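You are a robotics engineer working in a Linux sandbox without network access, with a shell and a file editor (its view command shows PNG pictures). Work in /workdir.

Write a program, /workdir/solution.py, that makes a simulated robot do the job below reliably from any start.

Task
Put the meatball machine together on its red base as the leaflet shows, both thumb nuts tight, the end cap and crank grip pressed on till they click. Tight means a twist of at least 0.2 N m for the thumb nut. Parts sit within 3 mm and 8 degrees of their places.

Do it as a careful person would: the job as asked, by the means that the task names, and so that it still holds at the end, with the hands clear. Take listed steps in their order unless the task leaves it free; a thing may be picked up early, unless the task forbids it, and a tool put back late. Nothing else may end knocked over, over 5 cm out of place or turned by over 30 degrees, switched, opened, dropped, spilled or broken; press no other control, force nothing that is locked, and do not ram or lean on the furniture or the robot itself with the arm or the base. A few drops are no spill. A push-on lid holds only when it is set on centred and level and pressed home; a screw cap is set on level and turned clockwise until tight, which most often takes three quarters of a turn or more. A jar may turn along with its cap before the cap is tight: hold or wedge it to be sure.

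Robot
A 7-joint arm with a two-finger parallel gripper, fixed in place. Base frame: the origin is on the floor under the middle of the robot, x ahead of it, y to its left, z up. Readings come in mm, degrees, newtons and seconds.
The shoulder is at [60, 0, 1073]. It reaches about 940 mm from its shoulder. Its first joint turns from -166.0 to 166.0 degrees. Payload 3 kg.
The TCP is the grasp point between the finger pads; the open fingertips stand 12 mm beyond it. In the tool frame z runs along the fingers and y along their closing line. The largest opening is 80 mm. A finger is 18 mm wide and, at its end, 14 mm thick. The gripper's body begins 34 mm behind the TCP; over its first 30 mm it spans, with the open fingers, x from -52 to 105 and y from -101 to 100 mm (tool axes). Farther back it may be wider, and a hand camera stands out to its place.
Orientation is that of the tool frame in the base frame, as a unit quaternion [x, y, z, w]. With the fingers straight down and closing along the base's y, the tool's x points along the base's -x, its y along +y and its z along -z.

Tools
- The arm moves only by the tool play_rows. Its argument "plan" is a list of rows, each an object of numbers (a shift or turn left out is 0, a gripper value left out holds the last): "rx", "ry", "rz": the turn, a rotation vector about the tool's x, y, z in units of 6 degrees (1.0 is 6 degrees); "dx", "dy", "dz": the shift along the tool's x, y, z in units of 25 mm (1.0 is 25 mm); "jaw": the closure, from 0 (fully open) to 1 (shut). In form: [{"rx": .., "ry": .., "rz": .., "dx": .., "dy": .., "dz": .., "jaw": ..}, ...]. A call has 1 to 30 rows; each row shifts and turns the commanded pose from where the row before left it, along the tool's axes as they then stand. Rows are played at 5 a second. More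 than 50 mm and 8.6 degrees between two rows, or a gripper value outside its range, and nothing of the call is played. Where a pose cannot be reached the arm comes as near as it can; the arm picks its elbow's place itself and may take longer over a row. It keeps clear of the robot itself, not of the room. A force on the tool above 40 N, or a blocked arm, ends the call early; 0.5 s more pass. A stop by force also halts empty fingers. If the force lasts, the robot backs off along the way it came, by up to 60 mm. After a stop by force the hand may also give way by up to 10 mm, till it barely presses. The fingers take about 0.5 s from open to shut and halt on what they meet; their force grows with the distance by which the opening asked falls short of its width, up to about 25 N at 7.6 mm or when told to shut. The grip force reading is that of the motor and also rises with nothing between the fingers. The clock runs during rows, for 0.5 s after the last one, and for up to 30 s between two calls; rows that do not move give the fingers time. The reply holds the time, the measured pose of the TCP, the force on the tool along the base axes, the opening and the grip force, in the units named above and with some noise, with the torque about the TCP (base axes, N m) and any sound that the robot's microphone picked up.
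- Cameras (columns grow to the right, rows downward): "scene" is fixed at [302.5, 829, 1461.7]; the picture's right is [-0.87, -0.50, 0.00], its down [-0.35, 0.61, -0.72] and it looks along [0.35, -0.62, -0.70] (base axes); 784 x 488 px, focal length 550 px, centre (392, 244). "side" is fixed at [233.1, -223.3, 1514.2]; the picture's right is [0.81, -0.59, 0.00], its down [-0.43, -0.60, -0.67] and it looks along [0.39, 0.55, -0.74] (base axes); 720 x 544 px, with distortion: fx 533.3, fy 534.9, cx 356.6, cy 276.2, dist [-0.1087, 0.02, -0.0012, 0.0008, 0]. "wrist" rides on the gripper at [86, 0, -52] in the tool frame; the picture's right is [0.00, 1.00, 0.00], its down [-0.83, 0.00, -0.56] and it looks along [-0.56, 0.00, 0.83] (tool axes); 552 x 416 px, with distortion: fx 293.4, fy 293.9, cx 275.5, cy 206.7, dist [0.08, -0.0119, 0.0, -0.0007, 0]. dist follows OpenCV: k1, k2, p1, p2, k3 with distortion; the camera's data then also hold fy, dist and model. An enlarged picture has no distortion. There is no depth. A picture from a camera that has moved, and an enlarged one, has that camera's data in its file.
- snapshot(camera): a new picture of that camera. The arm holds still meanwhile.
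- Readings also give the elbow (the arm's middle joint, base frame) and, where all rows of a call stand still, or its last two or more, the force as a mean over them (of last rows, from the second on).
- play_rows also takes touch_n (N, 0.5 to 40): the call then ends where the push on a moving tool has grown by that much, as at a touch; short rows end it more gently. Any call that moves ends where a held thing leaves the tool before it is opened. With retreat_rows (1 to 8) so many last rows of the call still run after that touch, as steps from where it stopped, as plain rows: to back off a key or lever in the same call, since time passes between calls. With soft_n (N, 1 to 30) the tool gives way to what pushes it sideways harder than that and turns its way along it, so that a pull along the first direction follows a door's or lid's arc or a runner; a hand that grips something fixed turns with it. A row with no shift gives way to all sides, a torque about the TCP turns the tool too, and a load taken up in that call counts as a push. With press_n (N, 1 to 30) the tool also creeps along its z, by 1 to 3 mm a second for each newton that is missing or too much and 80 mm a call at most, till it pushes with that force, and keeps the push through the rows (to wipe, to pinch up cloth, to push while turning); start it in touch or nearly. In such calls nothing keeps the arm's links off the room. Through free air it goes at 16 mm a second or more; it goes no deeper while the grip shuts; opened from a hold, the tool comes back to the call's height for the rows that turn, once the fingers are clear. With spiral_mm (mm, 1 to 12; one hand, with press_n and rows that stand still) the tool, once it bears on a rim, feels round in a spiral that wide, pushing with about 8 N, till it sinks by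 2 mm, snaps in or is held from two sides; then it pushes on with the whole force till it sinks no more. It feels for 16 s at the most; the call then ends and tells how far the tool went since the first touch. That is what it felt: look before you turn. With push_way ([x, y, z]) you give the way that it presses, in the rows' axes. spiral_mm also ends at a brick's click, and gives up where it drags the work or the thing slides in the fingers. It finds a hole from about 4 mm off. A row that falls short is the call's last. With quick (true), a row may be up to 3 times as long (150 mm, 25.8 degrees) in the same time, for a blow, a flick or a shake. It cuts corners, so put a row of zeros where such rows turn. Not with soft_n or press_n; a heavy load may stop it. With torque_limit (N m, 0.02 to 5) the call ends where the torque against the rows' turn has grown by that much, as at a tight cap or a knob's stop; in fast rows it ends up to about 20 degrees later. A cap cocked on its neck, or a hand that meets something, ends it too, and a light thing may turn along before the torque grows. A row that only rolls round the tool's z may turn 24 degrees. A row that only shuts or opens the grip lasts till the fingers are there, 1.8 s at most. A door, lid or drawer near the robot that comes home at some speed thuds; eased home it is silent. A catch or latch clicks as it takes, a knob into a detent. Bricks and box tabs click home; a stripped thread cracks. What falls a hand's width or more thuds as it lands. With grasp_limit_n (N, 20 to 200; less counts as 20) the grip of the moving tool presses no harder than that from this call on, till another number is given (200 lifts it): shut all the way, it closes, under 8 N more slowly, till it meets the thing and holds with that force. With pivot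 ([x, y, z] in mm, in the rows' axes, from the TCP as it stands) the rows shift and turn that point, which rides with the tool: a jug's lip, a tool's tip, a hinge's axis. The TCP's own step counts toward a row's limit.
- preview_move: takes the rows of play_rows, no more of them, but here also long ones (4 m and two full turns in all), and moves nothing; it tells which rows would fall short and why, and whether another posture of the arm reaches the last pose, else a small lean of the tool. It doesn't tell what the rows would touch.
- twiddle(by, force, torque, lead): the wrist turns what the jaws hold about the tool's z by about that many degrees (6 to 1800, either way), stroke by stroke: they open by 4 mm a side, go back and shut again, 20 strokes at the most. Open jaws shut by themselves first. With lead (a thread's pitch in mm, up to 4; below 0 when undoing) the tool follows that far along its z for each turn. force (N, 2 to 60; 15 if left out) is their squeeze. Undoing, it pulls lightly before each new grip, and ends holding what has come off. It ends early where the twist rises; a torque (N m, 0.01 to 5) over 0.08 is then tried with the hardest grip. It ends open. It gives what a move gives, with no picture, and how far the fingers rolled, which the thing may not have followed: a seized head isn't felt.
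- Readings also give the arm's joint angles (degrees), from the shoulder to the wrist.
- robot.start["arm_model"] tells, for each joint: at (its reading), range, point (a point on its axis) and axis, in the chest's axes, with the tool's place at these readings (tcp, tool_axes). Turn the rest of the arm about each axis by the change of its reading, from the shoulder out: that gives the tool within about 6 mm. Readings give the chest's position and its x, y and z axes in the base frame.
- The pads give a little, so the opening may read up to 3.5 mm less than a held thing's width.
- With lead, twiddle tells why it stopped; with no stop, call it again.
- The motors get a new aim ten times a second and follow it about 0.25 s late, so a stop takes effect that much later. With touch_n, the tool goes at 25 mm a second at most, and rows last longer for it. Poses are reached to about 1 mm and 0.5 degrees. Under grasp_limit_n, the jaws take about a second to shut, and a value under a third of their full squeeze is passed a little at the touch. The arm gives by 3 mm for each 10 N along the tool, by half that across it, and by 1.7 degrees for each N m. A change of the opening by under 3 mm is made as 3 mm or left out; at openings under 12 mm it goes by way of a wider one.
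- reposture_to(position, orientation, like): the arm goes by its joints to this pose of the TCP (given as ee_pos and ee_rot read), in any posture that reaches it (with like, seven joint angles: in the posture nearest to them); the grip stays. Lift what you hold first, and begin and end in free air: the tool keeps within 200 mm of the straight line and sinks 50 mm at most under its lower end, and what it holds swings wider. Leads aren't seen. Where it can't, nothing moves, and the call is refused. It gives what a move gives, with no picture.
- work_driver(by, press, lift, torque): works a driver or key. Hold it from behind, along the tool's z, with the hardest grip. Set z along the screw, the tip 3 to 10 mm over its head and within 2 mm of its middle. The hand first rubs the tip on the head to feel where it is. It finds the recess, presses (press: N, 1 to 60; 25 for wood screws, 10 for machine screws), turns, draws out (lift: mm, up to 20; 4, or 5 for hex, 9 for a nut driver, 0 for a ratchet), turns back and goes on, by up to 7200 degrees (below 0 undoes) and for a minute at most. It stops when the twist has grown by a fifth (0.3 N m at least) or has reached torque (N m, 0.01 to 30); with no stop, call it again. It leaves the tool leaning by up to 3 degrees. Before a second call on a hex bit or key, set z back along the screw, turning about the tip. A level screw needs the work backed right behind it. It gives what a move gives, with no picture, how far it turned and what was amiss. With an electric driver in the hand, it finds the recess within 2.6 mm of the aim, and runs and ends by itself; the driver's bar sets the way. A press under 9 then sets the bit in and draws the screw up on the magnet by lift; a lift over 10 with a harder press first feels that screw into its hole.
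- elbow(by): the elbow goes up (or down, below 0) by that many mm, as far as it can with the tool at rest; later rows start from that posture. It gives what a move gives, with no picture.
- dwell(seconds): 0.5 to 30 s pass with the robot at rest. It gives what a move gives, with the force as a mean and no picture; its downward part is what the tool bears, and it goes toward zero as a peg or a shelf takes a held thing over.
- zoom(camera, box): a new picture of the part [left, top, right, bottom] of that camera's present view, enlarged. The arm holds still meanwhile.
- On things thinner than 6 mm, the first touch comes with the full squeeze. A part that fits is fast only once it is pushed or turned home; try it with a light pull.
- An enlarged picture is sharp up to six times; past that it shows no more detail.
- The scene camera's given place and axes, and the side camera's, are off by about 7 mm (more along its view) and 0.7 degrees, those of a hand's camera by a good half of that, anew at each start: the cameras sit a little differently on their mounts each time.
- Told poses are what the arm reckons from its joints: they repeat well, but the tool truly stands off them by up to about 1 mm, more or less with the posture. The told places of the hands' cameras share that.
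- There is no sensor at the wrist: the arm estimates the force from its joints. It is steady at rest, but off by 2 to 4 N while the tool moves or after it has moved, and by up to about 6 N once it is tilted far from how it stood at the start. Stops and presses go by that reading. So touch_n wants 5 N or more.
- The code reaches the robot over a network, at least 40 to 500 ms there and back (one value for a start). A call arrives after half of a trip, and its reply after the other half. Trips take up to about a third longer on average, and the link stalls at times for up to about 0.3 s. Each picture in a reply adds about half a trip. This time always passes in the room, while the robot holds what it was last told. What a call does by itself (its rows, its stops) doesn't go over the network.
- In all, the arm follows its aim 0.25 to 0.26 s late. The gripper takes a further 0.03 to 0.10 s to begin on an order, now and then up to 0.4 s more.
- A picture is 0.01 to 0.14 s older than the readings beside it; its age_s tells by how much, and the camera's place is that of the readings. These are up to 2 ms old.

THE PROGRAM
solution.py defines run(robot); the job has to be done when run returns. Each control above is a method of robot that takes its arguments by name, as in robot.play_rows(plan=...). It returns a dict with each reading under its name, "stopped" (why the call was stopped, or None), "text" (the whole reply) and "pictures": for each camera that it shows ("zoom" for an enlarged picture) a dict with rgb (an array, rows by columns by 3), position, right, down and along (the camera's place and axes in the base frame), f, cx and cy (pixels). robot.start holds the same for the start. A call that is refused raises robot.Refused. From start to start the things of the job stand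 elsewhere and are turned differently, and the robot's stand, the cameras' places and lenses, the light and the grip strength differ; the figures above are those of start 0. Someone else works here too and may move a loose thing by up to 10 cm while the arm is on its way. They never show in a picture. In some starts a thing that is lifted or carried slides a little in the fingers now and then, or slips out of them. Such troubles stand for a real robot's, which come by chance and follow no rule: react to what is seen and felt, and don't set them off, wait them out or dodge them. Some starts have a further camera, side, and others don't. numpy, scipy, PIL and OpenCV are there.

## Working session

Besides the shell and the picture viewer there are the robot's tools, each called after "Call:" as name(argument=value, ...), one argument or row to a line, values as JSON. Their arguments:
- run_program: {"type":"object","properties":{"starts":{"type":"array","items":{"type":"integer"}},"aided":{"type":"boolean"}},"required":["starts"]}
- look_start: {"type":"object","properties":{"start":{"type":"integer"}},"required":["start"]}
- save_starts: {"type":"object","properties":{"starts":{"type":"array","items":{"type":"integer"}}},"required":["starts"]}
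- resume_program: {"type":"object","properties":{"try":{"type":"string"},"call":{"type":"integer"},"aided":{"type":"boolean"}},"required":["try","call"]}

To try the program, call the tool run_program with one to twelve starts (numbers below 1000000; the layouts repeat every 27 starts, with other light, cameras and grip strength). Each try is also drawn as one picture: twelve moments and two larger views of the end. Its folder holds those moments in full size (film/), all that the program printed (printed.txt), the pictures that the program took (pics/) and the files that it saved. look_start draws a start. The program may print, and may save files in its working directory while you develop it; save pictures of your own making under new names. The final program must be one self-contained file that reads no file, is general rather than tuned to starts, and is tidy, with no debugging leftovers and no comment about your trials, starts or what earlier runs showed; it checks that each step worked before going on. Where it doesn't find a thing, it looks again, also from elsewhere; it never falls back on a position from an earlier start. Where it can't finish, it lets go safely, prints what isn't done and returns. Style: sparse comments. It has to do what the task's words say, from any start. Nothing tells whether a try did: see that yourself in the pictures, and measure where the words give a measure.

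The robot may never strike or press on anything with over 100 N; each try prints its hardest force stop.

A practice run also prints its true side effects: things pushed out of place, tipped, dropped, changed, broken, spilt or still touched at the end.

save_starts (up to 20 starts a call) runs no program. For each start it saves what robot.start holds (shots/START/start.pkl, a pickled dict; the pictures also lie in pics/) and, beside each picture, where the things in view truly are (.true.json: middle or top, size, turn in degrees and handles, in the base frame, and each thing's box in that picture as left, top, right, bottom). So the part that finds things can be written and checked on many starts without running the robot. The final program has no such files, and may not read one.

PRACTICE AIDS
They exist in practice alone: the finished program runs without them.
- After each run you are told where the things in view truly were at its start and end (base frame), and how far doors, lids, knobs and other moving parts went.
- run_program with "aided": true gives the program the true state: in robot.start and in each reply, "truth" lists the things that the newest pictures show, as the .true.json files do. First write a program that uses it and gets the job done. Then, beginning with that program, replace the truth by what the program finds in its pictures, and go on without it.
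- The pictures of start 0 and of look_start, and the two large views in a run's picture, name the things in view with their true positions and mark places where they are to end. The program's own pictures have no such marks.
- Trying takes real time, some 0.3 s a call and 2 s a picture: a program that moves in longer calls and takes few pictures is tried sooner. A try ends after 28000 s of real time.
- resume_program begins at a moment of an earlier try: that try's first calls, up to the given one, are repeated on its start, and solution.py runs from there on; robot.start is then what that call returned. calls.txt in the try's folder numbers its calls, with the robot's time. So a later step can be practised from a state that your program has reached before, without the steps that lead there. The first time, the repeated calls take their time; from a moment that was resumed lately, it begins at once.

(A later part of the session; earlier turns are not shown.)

```bash
cd /workdir; cat dev/p8_job.py
```

```text
# ---------------------------------------------------------------- looking around

SEEN = 0.35  # the least quality with which a part counts as seen


def box_points(shape, pose, margin=0):
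    return apply(pose, list(itertools.product(*zip(shape.lo - margin, shape.hi + margin))))


class Scout:
    WIDE = (((-250, -270, 430), (-270, -50, 0)), ((-300, 20, 450), (-250, -30, 0)), ((0, 20, 470), (0, -30, 0)),
            ((300, 20, 450), (250, -30, 0)), ((250, -270, 430), (270, -50, 0)), ((0, -290, 430), (0, -40, 0)))
    CLOSE = ((-190, -100, 270), (0, -290, 220), (190, -100, 270), (0, -60, 350))
    AREA = np.array(list(itertools.product(range(-460, 461, 20), range(-280, 241, 20), [0])))
    ROUNDS = np.array(list(itertools.product((-260, 0, 260), (-150, 80), [0])) + [(-500, -50, 0), (500, -50, 0)])

    def __init__(self, arm):
        self.arm = arm

    @property
    def world(self):
        return self.arm.world

    def pictures(self, stations, points):
        """Pictures of some points from stations, each an eye and a target; all are in the board's frame."""
        board, views = self.world.board, []
        for eye, target in stations:
            way = board[:3, :3] @ np.subtract(eye, target)
            distance = np.linalg.norm(way)
            inward = unit((self.arm.kinematics.shoulder - apply(board, eye)) * (1, 1, 0))
            for lean in (0, 0.15, 0.3, 0.5):
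                q = self.arm.vantage(apply(board, target), [unit(way) + lean * inward], (distance, 0.88 * distance))
                if q is not None:
                    with contextlib.suppress(Trouble):
                        self.arm.travel(q)
                        views.append(self.arm.picture(apply(board, points), 2))
                    break
        if len(views) < 2:
            raise Trouble("the arm couldn't look around")
        return views

    def first_sight(self, pictures):
        """A rough pose of the base; if the first pictures don't show it, the arm pans from high up."""
        arm, views = self.arm, [View(p, Mount()) for p in pictures.values()]
        high = arm.raised(arm.q, 130)
        pans = [] if high is None else [high + (pan, 0, 0, 0, 0, 0, 0) for pan in (-60, -30, 30, 0)]
        while (base := find_base(views)) is None:
            if not pans:
                raise Trouble("the red base wasn't found")
            arm.repose(pans.pop())
            views += [View(arm.call('snapshot', camera=camera)['pictures'][camera], Mount()) for camera in ('wrist', 'scene')]
        return base

    def set_up(self, pictures):
        """Finds the base, the camera's true seat, the things that stand around and the parts."""
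        def landmarks(base):
            return [(BASE, base)] + [(SHAPES[kind], base @ shift(HOMES[kind])) for kind in ('carrier plate', 'bridge bar')]

        world = self.arm.world = World(self.first_sight(pictures))
        wide = self.pictures(self.WIDE, self.AREA)
        base = find_base(wide)
        base = world.base if base is None else base
        world.base = world.board = fit(landmarks(base), wide, (0.3, 0.3, 2, 6, 6, 1), play=2, fine=1) @ base
        world.clutter = np.r_[cloth_points(world.board, wide), leaflet_points(world.board, wide)]
        points = list(itertools.product((-100, 100), (-200, 65), (0, 20))) + [(x, 0, 195) for x in (-70, 70)]
        close = self.pictures([(eye, (0, -70, 20)) for eye in self.CLOSE], points)
        world.base = world.board = calibrate(landmarks(world.base), wide + close, self.arm.mount)[0]
        if support([(BASE, world.base)], close)[0] < 0.3:
            raise Trouble("the red base wasn't recognised from near by")
        world.clutter = np.r_[cloth_points(world.board, wide), leaflet_points(world.board, wide)]
        seek(world, STEPS, wide, cells_over(world.board, (-450, -270), (450, 210)))
        world.doubts += [apply(world.board, HOMES[name]) for name in world.missing() if name in HOMES]
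        self.search(STEPS)

    def sight_machine(self, views):
        """Takes up the machine's place from pictures. Returns False if they show that it isn't about there."""
        world = self.world
        still = [name for name in world.fitted if name not in SWINGING]
        machine, others = [(BASE, world.base)] + world.placed(still), world.things(still)[2:]

        def fitted(spread):
            move = fit(machine, views, spread, others, play=0.2)
            return *support([(shape, move @ pose) for shape, pose in machine], views, others), move

        share, length, move = fitted((0.01, 0.01, 0.3, 1.5, 1.5, 0.5))
        if length < 300:
            return True
        if share < 0.45 and (wider := fitted((0.01, 0.01, 4, 10, 10, 0.5)))[0] > share + 0.08:
            share, _, move = wider
        if share > 0.28:
            world.move_machine(move)
        return share > 0.28

    def sight_crank(self, views):
        """Takes up how the crank stands, as it may sag or swing round. Returns False if it isn't to be seen."""
        world, shape, seat = self.world, SHAPES['crank'], self.world.seat('crank')
        if 'crank' not in world.fitted:
            return True
        riders = [name for name in SWINGING[1:] if name in world.poses and gap(world.poses[name], world.seat(name))[0] < 10]
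        others = world.things(('crank', *riders))

        def fitted(yaw, sag, spread):
            swung = seat @ turn(EZ, yaw) @ inv(seat)
            blockers = others + [(rider, swung @ pose) for rider, pose in world.placed(riders)]
            start = swung @ seat @ shift(sag / 4, 0, sag / 8) @ turn(EY, sag)
            pose = fit([(shape, start)], views, spread, blockers, start, play=0.1) @ start
            return quality('crank', pose, views, blockers), pose

        if support([(shape, seat)], views, others + world.placed(riders))[1] < 120:
            return True
        sags, unsure = ((3,), 0.4) if 'end cap' in world.fitted else ((1, 4.5), 1.5)
        best = max((fitted(0, sag, (2, unsure, 4, 1.2, 0.9, 0.4)) for sag in sags), key=lambda f: f[0])
        if best[0] < 0.42:
            other = max((fitted(yaw, 1, (2, 3, 4, 0.8, 0.8, 1)) for yaw in range(0, 360, 8)), key=lambda f: f[0])
            best = other if other[0] > best[0] + 0.08 else best
        if best[0] < 0.27:
            return False
        swung = seat @ turn(EZ, heading(inv(seat) @ best[1])) @ inv(seat)
        world.poses.update({'crank': best[1], **{name: swung @ world.poses[name] for name in riders}})
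        return True

    def confirm_machine(self, views):
        if not (self.sight_machine(views) and self.sight_crank(views)):
            self.world.doubts.append(self.world.base[:3, 3])
            raise Trouble("the machine isn't as it was left")

    def find_machine(self):
        views = self.pictures(self.WIDE, self.AREA)
        base = find_base(views)
        if base is not None:
            off = inv(self.world.base) @ base
            self.world.move_machine(self.world.base @ shift(*off[:2, 3], 0) @ turn(EZ, wrap(heading(off), 180)) @ inv(self.world.base))
        if not self.sight_machine(views):
            raise Trouble("the machine wasn't found again")

    def review_machine(self, views):
        """Checks the machine, and that the part which went on last is still in its place."""
        world = self.world
        if not self.sight_machine(views):
            self.find_machine()
        self.sight_crank(views)
        for name in world.fitted[-1:]:
            kind, pose, others = kind_of(name), world.poses[name], world.things((name,))
            if in_view(kind, pose, views, others) and polish(kind, pose, views, others, (1.5, 1.5, 3, 0.7, 0.7, 0.7))[0] < 0.25:
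                world.fitted.remove(name)

    def look_near(self, point):
        """Checks the things around a point, and looks there for the parts that are missing."""
        world = self.world
        x, y, _ = apply(inv(world.board), point)
        stations = [((x + dx, y + dy, 380), (x, y, 0)) for dx, dy in ((-160, -40), (0, -190), (160, -40), (0, 30))]
        views = self.pictures(stations, list(itertools.product((x - 160, x + 160), (y - 160, y + 160), [0])))
        cells = cells_over(world.board, (x - 150, y - 150), (x + 150, y + 150))
        if np.linalg.norm((point - world.base[:3, 3])[:2]) < 220:
            self.review_machine(views)
            ledges = {round(STEPS[name].seat[2] + shape_of(name).hi[2]) for name in world.fitted}
            cells += [cell for z in {17, *ledges} for cell in cells_over(world.base, (-90, -60), (90, 60), (z - 8, z - 4, z))]
        for name in world.loose():
            kind, others = kind_of(name), world.things((name,))
            if in_view(kind, world.poses[name], views, others):
                worth, world.poses[name] = polish(kind, world.poses[name], views, others, (4, 4, 4, 1.5, 1.5, 1))
                if worth < SEEN:
                    del world.poses[name]
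        if world.missing():
            seek(world, world.missing(), views, cells)

    def search(self, names):
        """Looks at the places that are in doubt, then all over the table till these parts are found."""
        while self.world.doubts:
            self.look_near(self.world.doubts.pop())
        for point in sorted(apply(self.world.board, self.ROUNDS), key=lambda p: np.linalg.norm(p - self.arm.pose[:3, 3])):
            if set(names) & set(self.world.missing()):
                with contextlib.suppress(Trouble):
                    self.look_near(point)

    def resting(self, name, views, spread):
        """Fits a part where it lies. Returns whether the last picture shows it."""
        kind, others, last = kind_of(name), self.world.things((name,)), self.world.poses[name]
        best = polish(kind, last, views, others, spread)
        if len(views) == 1:
            best = best_twin(kind, best, views, others, 0.04)
        pose = self.world.poses[name] = levelled(kind, best, views, others)[1]
        if quality(kind, pose, views[-1:], others) < SEEN:
            self.world.lose(name, last[:3, 3])
        return name in self.world.poses

    def look_at_crank(self):
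        self.confirm_machine([self.arm.picture(box_points(SHAPES['crank'], self.world.seat('crank'), 45))])

    def inspect(self, name):
        """Measures where a part on the machine is. Returns how far it stands above its seat."""
        world, kind, left = self.world, kind_of(name), self.world.poses[name]
        views = [self.arm.picture(box_points(SHAPES[kind], world.seat(name), 35))]
        self.confirm_machine(views)
        seat, others = world.seat(name), world.things((name,))
        level = frame(swing(left[:3, 2], EZ)[:3, :3] @ left[:3, :3], seat[:3, 3])
        tried = [polish(kind, shift(z * EZ) @ level, views, others, (1.5, 1.5, 3, 0.7, 0.7, 0.7)) for z in {0, STEPS[name].proud}]
        worth, pose = polish(kind, left, views, others, (5, 5, 5, 3, 3, 3))
        worth, pose = max(tried + [(worth - 0.07, pose)], key=lambda t: t[0])
        if worth > 0.3:
            world.poses[name] = pose
        elif name not in world.fitted:
            world.lose(name, seat[:3, 3])
            raise Trouble(f"the {kind} isn't seen in its place")
        return world.poses[name][2, 3] - seat[2, 3]


# ---------------------------------------------------------------- the job

class Job:
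    ATTEMPTS = 14
    ROLL = (-195, 105)  # the stretch of the last joint that a stroke on a nut may use

    def __init__(self, robot):
        self.pictures = robot.start['pictures']
        self.arm = Arm(robot)
        self.scout = Scout(self.arm)
        self.shut_in = {}
        self.askew = set()  # parts that look set on, but have to be set on anew

    @property
    def world(self):
        return self.arm.world

    @property
    def planner(self):
        return Planner(self.world, self.arm.kinematics)

    def take(self, plan):
        """Takes a part up. Returns False if a close look shows it elsewhere than the plan has it."""
        arm, world, name = self.arm, self.world, plan.name
        planned = world.poses[name]
        hold = inv(planned) @ plan.pick.tool
        arm.jaws(plan.pick.opening)
        arm.travel(plan.pick.posture, -plan.pick.tool[:3, 2])
        views = []
        for back, spread in ((APPROACH, (5, 5, 5, 3, 3, 2)), (28, (3, 3, 3, 1, 1, 1))):
            arm.creep(world.poses[name] @ hold @ shift(0, 0, -back), clear=True)
            views.append(arm.picture(box_points(shape_of(name), world.poses[name], 8)))
            if not self.scout.resting(name, views, spread) or np.any(np.greater(gap(world.poses[name] @ hold, plan.pick.tool), (5, 10))):
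                arm.back_out()
                return False
        tool = world.poses[name] @ hold
        arm.creep(tool @ shift(0, 0, -24), clear=True)
        arm.settle(tool @ shift(0, 0, -24))
        try:
            self.grasp(plan, tool)
        except Trouble:
            world.mishaps.append(tool)
            world.doubts += [planned[:3, 3]] * (name in world.poses)
            raise
        self.check_hold(10)
        return True

    def grasp(self, plan, tool):
        arm, name = self.arm, plan.name
        if arm.creep(tool, speed=15) and gap(arm.pose, tool)[0] > 2:
            raise Trouble(f'the fingers met something at the {kind_of(name)}')
        arm.jaws(0)
        if not max(EMPTY, plan.grip.width - (6 if plan.grip.cost < 5 else 30)) < arm.width < plan.grip.width + 3:
            raise Trouble(f"the fingers didn't get the {kind_of(name)}")
        pose, start = self.world.poses.pop(name), arm.pose
        arm.held = name, inv(tool) @ pose
        if arm.creep(shift(plan.lift) @ start, touch=15):
            arm.creep(start, speed=15)
            arm.held, self.world.poses[name] = None, pose
            raise Trouble(f"the {kind_of(name)} doesn't come free")
        arm.exit = arm.pose[:3, 3], EZ

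    def check_hold(self, margin, also=()):
        """Measures how the part sits in the fingers, as it may have slid or swung. Returns the picture."""
        (name, hold), tool = self.arm.held, self.arm.pose
        kind, others = kind_of(name), self.world.things()
        view = self.arm.picture(np.array([*box_points(SHAPES[kind], tool @ hold, margin), *also]))
        axes = tool @ shift(0, 0, 3)

        def fitted(start, spread):
            pose = fit([(SHAPES[kind], start)], [view], spread, others, axes, play=0.1) @ start
            return quality(kind, pose, [view], others), pose

        best = fitted(tool @ hold, (1, 3, 1, 1, 0.4, 1))
        for swung in (0, 12, -12, 25, -25, 45, -45, 70, -70):
            if best[0] < 0.45 or not swung:
                other = fitted(axes @ turn(EY, swung) @ inv(axes) @ tool @ hold, (3, 8, 3, 5, 1, 5))
                best = other if other[0] > best[0] + 0.04 else best
        if best[0] < 0.25:
            raise Trouble(f"the {kind} isn't seen in the fingers")
        self.arm.held = name, inv(tool) @ best[1]
        view.blockers.append((SHAPES[kind], best[1]))
        return view

    def stand_for(self, goal, final):
< truncated lines 293-326 >
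...[arm.picture(box_points(shape_of(name), self.world.poses[name], 25))], (5, 5, 8, 4, 4, 1))

    def set_aside(self):
        """Lays the held part down: if the fingers are in the way from a little height, and at worst just as it is held."""
        name, now = self.arm.held[0], self.arm.carried
        for as_held, height in ((False, 0), (False, 5), (True, 0), (True, 8), (True, 20)):
            for pose in itertools.islice(self.planner.resting_poses(name, now, as_held=as_held), 40):
                if self.stand_for(shift(height * EZ) @ pose, False):
                    self.lay_down(shift(height * EZ) @ pose)
                    return
        raise Trouble(f'there is no place to lay the {kind_of(name)} down')

    def gates(self, name, goal, views):
        """The poses in which a part passes into each of its mates, from where the pictures show them."""
        world, gates = self.world, []
        before = world.base
        self.scout.confirm_machine(views)
        for mate, height in STEPS[name].gates.items():
            point = np.array([*STEPS[name].seat[:2], height])
            if mate == 'base':
                point = apply(world.base, point)
            else:
                pose, others = world.poses[mate], world.things((mate,))
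                move = fit([(shape_of(mate), pose)], views, (0.5, 0.5, 0.3, 0.8, 0.8, 0.2), others, pose, play=0.1)
                pose = world.poses[mate] = move @ pose
                point = apply(pose, point - STEPS[mate].seat)
            gates.append(frame((world.base @ inv(before) @ goal)[:3, :3], point))
        return gates

    def line_up(self, name, goal):
        """Hovers with the held part just over its mate, till pictures show it to be in line."""
        arm, shape = self.arm, shape_of(name)
        views = [self.check_hold(6, box_points(shape, goal, 30))]
        for _ in range(4):
            gates = self.gates(name, goal, views[-2:])
            goal, hover = gates[0], shift(7 * EZ) @ gates[0] @ inv(arm.held[1])
            distance, twist = gap(arm.pose, hover)
            if distance < 1.4 and twist < 1 and len(views) > 1:
                break
            if twist > 15:
                raise Trouble(f'the {kind_of(name)} has swung in the fingers')
            if distance > 12:
                arm.creep(frame(hover[:3, :3], (*hover[:2, 3], max(arm.pose[2, 3], hover[2, 3]))), clear=True)
            arm.creep(hover, clear=True)
            arm.settle(hover)
            views.append(self.check_hold(6, box_points(shape, shift(-25 * EZ) @ gates[0], 15)))
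        return gates

    def lower(self, name, gates):
        """Lowers the held part through its gates. Returns the pose in which it should come to rest."""
        arm, step = self.arm, STEPS[name]
        heights = list(step.gates.values())
        seat = shift((step.seat[2] + step.proud - heights[-1]) * EZ) @ gates[-1]
        path = [(shift(-4 * EZ) @ gates[0], 10)]
        if len(gates) > 1:
            path += [(shift((heights[1] - heights[0] + 3) * EZ) @ gates[0], 15), (shift(EZ) @ gates[1], 8)]
        if path[-1][0][2, 3] > seat[2, 3] + 12:
            path.append((shift(6 * EZ) @ seat, 20))
        path = [(pose, speed) for pose, speed in path if pose[2, 3] > seat[2, 3]] + [(shift(-2.5 * EZ) @ seat, 10)]
        for pose, speed in path:
            if arm.creep(pose @ inv(arm.held[1]), speed=speed):
                break
        return seat

    def ease_in(self, name):
        """Presses the held part down lightly, and twists it about its axis."""
        arm = self.arm
        down = (-arm.pose[2, :3]).tolist()
        if kind_of(name) == 'thumb nut':
            arm.roll(min(0, self.ROLL[1] - 200 - arm.q[6]))
            arm.roll(192, press_n=6)
        else:
            twist = 0 if kind_of(name) in REVERSIBLE[1:] else 6
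            goals = [about(arm.carried[:3, 3], turn(EZ, k * twist)) @ arm.aim for k in (0, 1, -1, 1, -1, 0)]
            arm.line(*goals, degrees=3, press_n=8, push_way=down)

    def put_in(self, goal):
        arm, name = self.arm, self.arm.held[0]
        goal, opening = self.bring(goal, True)
        arm.heard = ''
        self.askew.discard(name)
        for farther in (0, 0, 2, -2):  # pictures are least sure along the line of sight
            gates = self.line_up(name, goal)
            nudge = shift(farther * unit((arm.pose @ arm.camera)[:3, 2] * (1, 1, 0)))
            arm.creep(nudge @ arm.aim, clear=True)
            seat = self.lower(name, [nudge @ gate for gate in gates])
            if arm.carried[2, 3] > seat[2, 3] + 1.2:
                self.ease_in(name)
            if arm.carried[2, 3] < max(seat[2, 3], self.world.seat(name)[2, 3] + STEPS[name].proud) + 2:
                self.let_go(opening)
                self.scout.inspect(name)
                if self.world.is_set_on(name) and not STEPS[name].proud:
                    self.world.fitted.append(name)
                return
            goal = frame(arm.carried[:3, :3] if kind_of(name) in ROUND else goal[:3, :3], goal[:3, 3])
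            goal = about(goal[:3, 3], swing(goal[:3, 2], EZ)) @ goal
            arm.creep(shift((gates[0][2, 3] + 12 - arm.carried[2, 3]) * EZ) @ arm.pose, touch=15, clear=True)
        self.world.doubts.append(self.world.base[:3, 3])
        raise Trouble(f"the {kind_of(name)} didn't go in")

    def come_over(self, name, height, width, opening):
        """Brings the empty hand over a part on the machine. Returns the tool's pose at a height on the part's axis."""
        arm, world = self.arm, self.world
        level = frame(world.base[:3, :3], world.poses[name][:3, 3])
        site = Site(world, arm.kinematics, name, level, 40 * EZ, False)
        stand = site.stand(Grip(0, shift(0, 0, height) @ DOWN, width), likenesses(kind_of(name)))
        if not stand:
            raise Trouble(f"the hand can't get over the {kind_of(name)}")
        arm.jaws(opening)
        arm.travel(stand.posture)
        self.scout.inspect(name)
        return frame(stand.tool[:3, :3], apply(world.poses[name], (0, 0, height)))

    def square_up(self):
        """Turns the spindle till it stands as in the leaflet, with the flats of its square along the base."""
        arm, world, name = self.arm, self.world, 'feed spindle'
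        tool = self.come_over(name, 116, 10, 24)
        for _ in range(4):
            arm.creep(shift(22 * EZ) @ tool, clear=True)
            views, others = [arm.picture(box_points(SQUARE, world.poses[name], 6))], world.things((name,))
            starts = [world.poses[name] @ turn(EZ, yaw) for yaw in range(-45, 45, 10)]
            tried = [fit([(SQUARE, pose)], views, (0.3, 0.3, 5, 1, 1, 0.5), others, play=0.1, fine=0.15) @ pose for pose in starts]
            world.poses[name] = max(tried, key=lambda pose: support([(SQUARE, pose)], views, others, 0.3)[0])
            off = heading(inv(world.base) @ world.poses[name])
            if abs(off) < 2:
                break
            roll = np.mean(self.ROLL) - off / 2 - arm.q[6]
            arm.roll(roll + wrap(heading(inv(arm.aim) @ world.poses[name]) - roll, 90))
            tool = frame(arm.aim[:3, :3], apply(world.poses[name], (0, 0, 116)))
            arm.settle(shift(22 * EZ) @ tool)
            arm.creep(tool, speed=15, clear=True)
            arm.jaws(0)
            arm.roll(off, 8)
            arm.jaws(24)
            tool = tool @ turn(EZ, off)
            world.poses[name] = world.poses[name] @ turn(EZ, -off)
        arm.back_out()

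    def tighten(self, name):
        """Screws a nut down in strokes, till several in a row end early at the torque asked for."""
        arm, (back, front) = self.arm, self.ROLL
        tool = self.come_over(name, 15.5, 25, 34)
        arm.settle(shift(40 * EZ) @ tool)
        arm.creep(tool, speed=15, clear=True)
        left, stops = self.world.poses[name][2, 3] - self.world.seat(name)[2, 3], 0
        for _ in range(18):
            arm.roll(back - arm.q[6])
            arm.jaws(0)
            if not 21 < arm.width < 28:
                raise Trouble("the fingers didn't get the thumb nut")
            start = arm.q[6]
            stopped = arm.roll(front - start, torque_limit=0.25)
            stops = stops + (1 if arm.q[6] - start < 45 else 0.5) if stopped else 0
            if stops >= 3:
                arm.roll(min(35, front - arm.q[6]), 5)
                break
            sunk = min(left, (arm.q[6] - start) / 360)
            left -= sunk
            arm.jaws(34)
            arm.line(shift(-sunk * EZ) @ arm.aim)
        arm.jaws(34)
        arm.back_out()

    def press_home(self, name):
        """Presses a part on with the shut fingertips, harder and harder till it clicks."""
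        arm = self.arm
        tool = self.come_over(name, shape_of(name).hi[2] + 15, 0, 0)
        arm.creep(tool, clear=True)
        arm.creep(shift(-8 * EZ) @ tool, speed=10)
        for force in (12, 20, 30):
            if not arm.clicked:
                arm.play([{'dz': 0.0}] * 10, press_n=force)
        if not arm.clicked:
            arm.line(shift(-20 * EZ) @ arm.aim, step=2)
        arm.line(shift(10 * EZ) @ arm.aim, step=5)
        arm.back_out()
        if not arm.clicked:
            self.askew.add(name)
            self.scout.inspect(name)
            raise Trouble(f"the {name} didn't click")

    def swing_crank(self):
        """Takes the crank's pin between the open fingers, and leads it round toward the right post."""
        arm, world = self.arm, self.world
        covered = 'crank grip' in world.fitted or 'crank grip' in world.poses and world.is_set_on('crank grip')
        name, width, height = ('crank grip', 23, 36) if covered else ('crank', 8, 32)
        arc = float(np.clip(-world.crank_turn(), -40, 40))
        world.leeway += 0.5 * (abs(arc) < 8)
        fork = shift(PIN * (name == 'crank'), 0, height) @ turn(EZ, arc / 2) @ DOWN
        site = Site(world, arm.kinematics, name, world.seat(name), 40 * EZ, False)
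        stand = site.reach(site.openings(world.seat(name) @ fork @ np.array([turn(EZ, 0), turn(EZ, 180)]), width))
        if not stand:
            raise Trouble("the hand can't get over the crank")
        arm.jaws(stand.opening)
        arm.travel(stand.posture)
        before = world.seat(name)
        self.scout.look_at_crank()
        tool = world.seat(name) @ inv(before) @ stand.tool
        if gap(tool, stand.tool)[0] < 6:
            arm.creep(tool, speed=15, clear=True)
            arm.jaws(width + 5)
            turns = np.linspace(0, arc + math.copysign(2, arc), 8)
            points = [apply(about(world.base[:3, 3], turn(EZ, yaw)), tool[:3, 3]) for yaw in turns]
            arm.line(*(frame(tool[:3, :3], point) for point in points), step=3, touch_n=8)
            arm.jaws(stand.opening)
            arm.back_out()
            self.scout.look_at_crank()

    def finish(self, name):
        """Makes a part fast that has been set on or, if it needs no fastening, makes sure of it from near by."""
        world = self.world
        if STEPS[name].proud:
            (self.tighten if kind_of(name) == 'thumb nut' else self.press_home)(name)
            if self.scout.inspect(name) > 2 and kind_of(name) == 'thumb nut':
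                raise Trouble("the thumb nut isn't down on the bridge bar")
        else:
            self.come_over(name, max(world.top() - world.poses[name][2, 3], shape_of(name).hi[2]) + 20, 50, 64)
        if STEPS[name].proud or world.is_set_on(name):
            world.fitted.append(name)

    def advance(self, name):
        """Makes one move toward having a part in its place."""
        self.scout.search([name])
        if name not in self.world.poses:
            raise Trouble(f"the {kind_of(name)} wasn't found")
        if name in self.world.fitted:
            self.swing_crank()
            return
        if self.world.is_set_on(name) and name not in self.askew:
            self.finish(name)
            return
        planner, plan = self.planner, None
        self.shut_in.pop(name, None)
        for other in set(self.shut_in) & set(self.world.poses):
            source = planner.source(other)
            plan = planner.hardship(source) < self.shut_in[other] - 2 and planner.lay_aside(source)
            if plan:
                del self.shut_in[other]
                break
        plan = plan or planner.next_move(name)
        if not plan:
            self.world.doubts.append(self.world.poses[name][:3, 3])
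            raise Trouble(f'no way was found to take the {kind_of(name)}')
        if plan.final and name == 'crank' and self.world.height(self.world.poses[name][:3, 3]) < 100:
            self.square_up()
        if self.take(plan):
            (self.put_in if plan.final else self.lay_down)(plan.goal)

    def recover(self):
        """Gets the hand back into free air, and empty."""
        arm = self.arm
        arm.call('dwell', seconds=0.5)
        arm.aim = arm.pose
        if not arm.held and arm.reading['grasp_force'] > 3:
            arm.jaws(arm.width + 10)
        arm.back_out(25)
        if arm.held:
            with contextlib.suppress(Trouble):
                self.check_hold(15)
        if arm.held:
            self.set_aside()

    def assemble(self):
        attempts, troubled = collections.Counter(), False
        while name := self.world.due():
            attempts[name] += 1
            if attempts[name] > self.ATTEMPTS:
                raise Trouble(f"the {kind_of(name)} couldn't be fitted")
            try:
                if troubled:
                    self.recover()
                troubled = False
                self.advance(name)
            except Exception as trouble:
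                print(f'{name}: {trouble}')
                troubled = True
            if 'pop' in self.arm.heard and 'end cap' in self.world.fitted:
                self.arm.heard = ''
                self.world.fitted.remove('end cap')
                self.world.doubts.append(self.world.base[:3, 3])

    def withdraw(self):
        """Lets go of whatever is held, and takes the hand up and away."""
        arm = self.arm
        with contextlib.suppress(Trouble):
            self.recover()
        with contextlib.suppress(Trouble):
            if arm.held:
                arm.creep(shift(-self.world.height(arm.pose[:3, 3]) * EZ) @ arm.pose)
                self.let_go(arm.width + 10)
        with contextlib.suppress(Trouble):
            q = arm.raised(arm.q, 100)
            if q is not None and self.world:
                arm.travel(q)

    def run(self):
        try:
            self.scout.set_up(self.pictures)
            self.shut_in = self.planner.shut_in()
            self.assemble()
        except Trouble as trouble:
            print(f'Stopped: {trouble}.')
        self.withdraw()
        left = [name for name in STEPS if not self.world or name not in self.world.fitted]
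        print(f"Not fitted: {', '.join(left)}." if left else 'The machine is put together.')


def run(robot):
    Job(robot).run()
```

```bash
cd /workdir; sed -n 290,330p dev/p8_job.py; cat dev/p7_arm.py
```

```text
        return view

    def stand_for(self, goal, final):
        """Where the hand has to be to set the part down as it is held, and the way up from there."""
        name, hold = self.arm.held
        turns = likenesses(kind_of(name))
        site, grip = self.planner.target(name, goal, final), Grip(0, inv(hold), self.arm.width + 1.5)
        site.least = -1.5 if final else 0
        return site.stand(grip, turns[:1]) or site.stand(grip, turns)

    def bring(self, goal, final):
        """Carries the held part to above a goal. Returns how it will sit there, and the opening that lets it go."""
        for _ in range(2):
            if stand := self.stand_for(goal, final):
                with contextlib.suppress(Refusal):
                    self.arm.travel(stand.posture)
                    return stand.tool @ self.arm.held[1], stand.opening
        raise Trouble(f"the {kind_of(self.arm.held[0])} can't be set down as it is held")

    def let_go(self, opening):
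        arm = self.arm
        self.world.poses[arm.held[0]], arm.held = arm.carried, None
        arm.jaws(opening)
        arm.back_out(8)

    def lay_down(self, goal):
        arm, name = self.arm, self.arm.held[0]
        goal, opening = self.bring(goal, False)
        with contextlib.suppress(Trouble):
            self.check_hold(10)
        tool = goal @ inv(arm.held[1])
        if np.any(np.greater(gap(tool, shift(-60 * EZ) @ arm.pose), (15, 12))):
            raise Trouble(f'the {kind_of(name)} has swung in the fingers')
        if not arm.creep(shift(8 * EZ) @ tool):
            arm.creep(shift(-2 * EZ) @ tool, speed=10)
        self.let_go(opening)
        self.scout.resting(name, [arm.picture(box_points(shape_of(name), self.world.poses[name], 25))], (5, 5, 8, 4, 4, 1))

    def set_aside(self):
        """Lays the held part down: if the fingers are in the way from a little height, and at worst just as it is held."""
        name, now = self.arm.held[0], self.arm.carried
# ---------------------------------------------------------------- moving and looking

EMPTY = 0.4


class Trouble(Exception):
    """A step didn't go as planned."""


class Refusal(Trouble):
    """The robot wouldn't take an order."""


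def pose_of(reading):
    return frame(Rotation.from_quat(reading['ee_rot']).as_matrix(), reading['ee_pos'])


class Arm:
    def __init__(self, robot):
        self.robot, self.reading = robot, robot.start
        self.kinematics = Kinematics(robot.start)
        self.aim = self.pose
        self.mount = Mount()
        self.wide = robot.start['pictures']['wrist']
        self.camera = inv(self.pose) @ View(self.wide, self.mount).told
        self.world = None
        self.held = None  # a part's name, and its pose in the tool's frame
        self.exit = self.pose[:3, 3], EZ  # the last point in free air, and the direction that leads back to it
        self.heard = ''

    @property
    def pose(self):
        return pose_of(self.reading)

    @property
    def q(self):
        return np.array(self.reading['joint angles'], float)

    @property
    def width(self):
        return self.reading['width']

    @property
    def carried(self):
        return self.pose @ self.held[1]

    @property
    def clicked(self):
        return any(sound in self.heard for sound in ('snap', 'click'))

    def call(self, control, **arguments):
        try:
            reply = getattr(self.robot, control)(**arguments)
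        except self.robot.Refused as refusal:
            raise Refusal(f'{control} was refused: {refusal}') from refusal
        self.reading = {**self.reading, **reply}
        self.heard += str(reply.get('heard') or '')
        if reply['stopped'] or 'press_n' in arguments:
            self.aim = self.pose
        if self.held and self.width < EMPTY:
            name, pose = self.held[0], self.carried
            self.held = None
            self.world.lose(name, pose[:3, 3])
            raise Trouble(f'the {kind_of(name)} slipped out of the fingers')
        return reply

    def play(self, rows, **options):
        """Plays rows and returns why they were stopped, if they were."""
        for i in range(0, len(rows), 30):
            stopped = self.call('play_rows', plan=rows[i:i + 30], **options)['stopped']
            if stopped:
                return stopped
        return None

    def line(self, *goals, step=40, degrees=8, **options):
        rows = []
        for goal in goals:
            n = max(1, math.ceil(max(np.array(gap(self.aim, goal)) / (step, degrees))))
            poses = [blend(self.aim, goal, i / n) for i in range(n + 1)]
            for a, b in zip(poses, poses[1:]):
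                move = inv(a) @ b
                values = (*move[:3, 3] / 25, *np.degrees(rotvec(move)) / 6)
                rows.append(dict(zip(('dx', 'dy', 'dz', 'rx', 'ry', 'rz'), map(float, values))))
            self.aim = goal
        return self.play(rows, **options)

    def roll(self, degrees, step=24, **options):
        """Turns the tool about its own axis, clockwise as seen from behind."""
        count = max(1, math.ceil(abs(degrees) / step))
        self.aim = self.aim @ turn(EZ, degrees)
        return self.play([{'rz': float(degrees) / count / 6}] * count, **options)

    def creep(self, goal, speed=25, touch=8, clear=False):
        """A straight move that ends at a touch. Returns whether it did; with clear, a touch is a Trouble."""
        distance, twist = gap(self.aim, goal)
        stopped = (distance > 0.3 or twist > 0.2) and self.line(goal, step=speed / 5, degrees=speed / 10, touch_n=touch)
        if stopped and clear:
            raise Trouble(f'the move was stopped: {stopped}')
        return bool(stopped)

    def back_out(self, touch=15):
        point, way = self.exit
        self.creep(shift(way * max(0, way @ (point - self.pose[:3, 3]))) @ self.pose, touch=touch, clear=True)

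    def jaws(self, opening):
        self.play([{'jaw': float(np.clip(1 - opening / 80, 0, 1))}])

    def settle(self, goal):
        """In free air: takes up what is left between the measured pose and the goal, beyond the joints' play."""
        for _ in range(2):
            distance, twist = gap(self.pose, goal)
            if distance < 1.2 and twist < 0.8:
                break
            self.aim = blend(self.pose, goal, min(0.5, 0.6 / distance))
            self.line(goal)

    def repose(self, q, splits=3):
        """Moves the joints straight to a posture, in halves where the tool would swing wide or dip."""
        goal, half, reply = self.kinematics.forward(q), (self.q + q) / 2, None
        path = np.array([self.kinematics.forward(p)[:3, 3] for p in np.linspace(self.q, q, 9)])
        swings = np.linalg.norm(path - np.linspace(path[0], path[-1], 9), axis=1).max() > 150
        if not splits or not swings and path[:, 2].min() > path[[0, -1], 2].min() - 35:
            with contextlib.suppress(Refusal if splits else ()):
                reply = self.call('reposture_to', position=goal[:3, 3].tolist(), like=q.tolist(),
                                  orientation=Rotation.from_matrix(goal[:3, :3]).as_quat().tolist())
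        if reply is None:
            self.repose(half, splits - 1)
            self.repose(q, splits - 1)
        elif reply['stopped'] or gap(self.pose, goal)[0] > 5:
            self.aim = self.pose
            raise Trouble(f"the arm didn't get there: {reply['stopped']}")
        self.aim = goal

    def room(self, cloud, q, cap):
        tool = self.kinematics.forward(q)
        cap = min(self.world.hand_room(cloud, tool, self.width, cap), 2 * self.world.arm_room(cloud, self.kinematics, q))
        if self.held:
            cap = self.world.part_room(cloud, shape_of(self.held[0]), tool @ self.held[1], cap)
        return cap

    def sweep_is_free(self, cloud, a, b, margin):
        """Checks a move by the joints; only its ends may be nearer to things than the margin."""
        span = max(float(np.abs(b - a) @ (13, 13, 8, 9, 5, 5, 2.5)), 1)
        ends = min(margin, self.room(cloud, a, margin) - 2), min(margin, self.room(cloud, b, margin) - 2)
        done = 0
        while done < span:
            room = self.room(cloud, a + (b - a) * done / span, 60)
            if room < min(margin, ends[0] + 0.1 * done, ends[1] + 0.1 * (span - done)):
                return False
            done += max(8, room)
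        return True

    def raised(self, q, lift, aside=0):
        tool = self.kinematics.forward(q)
        inward = unit((self.kinematics.shoulder - tool[:3, 3]) * (1, 1, 0))
        for lean in (0, 0.3, 0.7):
            up = self.kinematics.solve(shift(lift * (EZ + lean * inward + aside)) @ tool, q)
            if up is not None and np.abs(up - q).max() < 60:
                return up
        return None

    def escapes(self, cloud, q, margin):
        """Postures above q that are freely reached from it, by their height."""
        tool, found = self.kinematics.forward(q), {0: q}
        away = unit((tool[:3, 3] - self.world.base[:3, 3]) * (1, 1, 0))
        for lift in (60, 130, 220, 320):
            ups = (self.raised(q, lift, aside) for aside in (0, -tool[:3, 2] * (1, 1, 0), 0.4 * away))
            found[lift] = next((up for up in ups if up is not None and self.sweep_is_free(cloud, q, up, margin)), None)
        return {lift: up for lift, up in found.items() if up is not None}

    def route(self, q):
        """Postures by which the arm gets to q over whatever is in the way, as far from it as can be."""
        cloud = self.world.cloud()
        if self.sweep_is_free(cloud, self.q, q, 55):
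            return [q]
        for margins in ((55, 35, 20), (20, 12), (6,)):
            starts, ends = (self.escapes(cloud, end, margins[-1]) for end in (self.q, q))
            lifts = sorted(itertools.product(starts, ends), key=lambda pair: sum(pair) + 50 * np.count_nonzero(pair))
            for margin, (up, down) in itertools.product(margins, lifts):
                if self.sweep_is_free(cloud, starts[up], ends[down], margin):
                    return [starts[up]] * bool(up) + [ends[down]] * bool(down) + [q]
        raise Trouble('no free way for the arm')

    def travel(self, q, way_back=EZ):
        self.exit = np.zeros(3), EZ
        try:
            for via in self.route(q):
                self.repose(via)
        except Refusal:
            self.kinematics.refused.append(q)
            raise
        self.exit = self.aim[:3, 3], way_back

    def effort(self, q):
        return np.abs((q - self.q) * (1.3, 1.3, 1.3, 1, 1, 1, 1)).max() / 90 + self.kinematics.strain(q)

    def vantage(self, target, directions, distances):
        """The easiest posture from which the hand camera sees the target from one of these directions."""
        cloud, options = self.world.cloud(), []
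        for distance in distances:
            for way, roll in itertools.product(directions, range(0, 360, 40)):
                camera = shift(target + unit(way) * distance) @ swing(EZ, -unit(way)) @ turn(EZ, roll) @ turn(EX, -8)
                tool = camera @ inv(self.camera)
                if angle(tool[:3, 2], -EZ) < 50:
                    options.append((gap(tool, self.pose)[1] / 90 + gap(tool, self.pose)[0] / 600, tool))
            found = []
            for _, tool in sorted(options, key=lambda o: o[0]):
                if self.world.hand_room(cloud, tool, 80, 30) >= 30:
                    found += [q for q in self.kinematics.postures(tool)[:1] if self.room(cloud, q, 30) >= 25]
                if len(found) >= 5:
                    break
            if found:
                return min(found, key=self.effort)
            options = []
        return None

    def window(self, points):
        """The part of the hand camera's present picture that holds these points."""
        p = self.wide
        q = apply(inv(self.pose @ self.camera @ self.mount.fix), points)
        xy = np.clip(q[:, :2] / np.maximum(q[:, 2:], 5), -1.2, 1.2)
        r2 = np.sum(xy ** 2, 1, keepdims=True)
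        k = p.get('dist', (0, 0))
        uv = xy * (1 + k[0] * r2 + k[1] * r2 ** 2) * p['f'] + (p['cx'], p['cy'])
        size = np.array(p['rgb'].shape[1::-1])
        return np.clip(uv.min(0), 0, size), np.clip(uv.max(0), 0, size), size

    def zoom(self, middle, half, size):
        middle = np.clip(middle, half, size - half)
        box = np.r_[middle - half, middle + half]
        return self.call('zoom', camera='wrist', box=[int(round(v)) for v in box])['pictures']['zoom']

    def picture(self, points, tiles=1):
        """An enlarged picture of these points, pieced together from up to tiles x tiles pictures."""
        lo, hi, size = self.window(points)
        half = size * np.clip(np.max((hi - lo) / size) / tiles * (1.06 if tiles > 1 else 1), 1 / 6, 1) / 2
        counts = np.clip(np.ceil((hi - lo) / (1.9 * half)), 1, tiles).astype(int)
        middles = [np.linspace(a + h, b - h, n) if n > 1 else [(a + b) / 2] for a, b, h, n in zip(lo, hi, half, counts)]
        shots = [self.zoom(np.array(m), half, size) for m in itertools.product(*middles)]
        view = View(shots[0] if len(shots) == 1 else stitch(shots), self.mount)
        view.blockers = [(fingers(round(self.width)), self.pose)]
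        return view


def stitch(shots):
    """Joins pictures that were taken from one pose."""
    focal = float(np.median([s['f'] for s in shots]))
    spans = np.array([[(np.array(corner) - (s['cx'], s['cy'])) / s['f'] for corner in ((0, 0), s['rgb'].shape[1::-1])]
                      for s in shots])
    centre = -spans[:, 0].min(0) * focal
    size = tuple(int(v) for v in spans[:, 1].max(0) * focal + centre)
    total, weight = 0, 1e-6
    for s in shots:
        k = focal / s['f']
        warp = np.array([[k, 0, centre[0] - k * s['cx']], [0, k, centre[1] - k * s['cy']]])
        fade = cv2.distanceTransform(np.pad(np.ones(np.array(s['rgb'].shape[:2]) - 4, np.uint8), 2), cv2.DIST_C, 3)
        fade = cv2.warpAffine(np.minimum(fade, 12), warp, size)[..., None]
        total = total + fade * cv2.warpAffine(s['rgb'][..., :3], warp, size, flags=cv2.INTER_CUBIC, borderMode=cv2.BORDER_REPLICATE)
        weight = weight + fade
    rgb = cv2.inpaint((total / weight + 0.5).astype(np.uint8), (weight[..., 0] < 0.01).astype(np.uint8), 1, cv2.INPAINT_NS)
    return {**shots[0], 'rgb': rgb, 'f': focal, 'fy': focal, 'cx': centre[0], 'cy': centre[1]}
```

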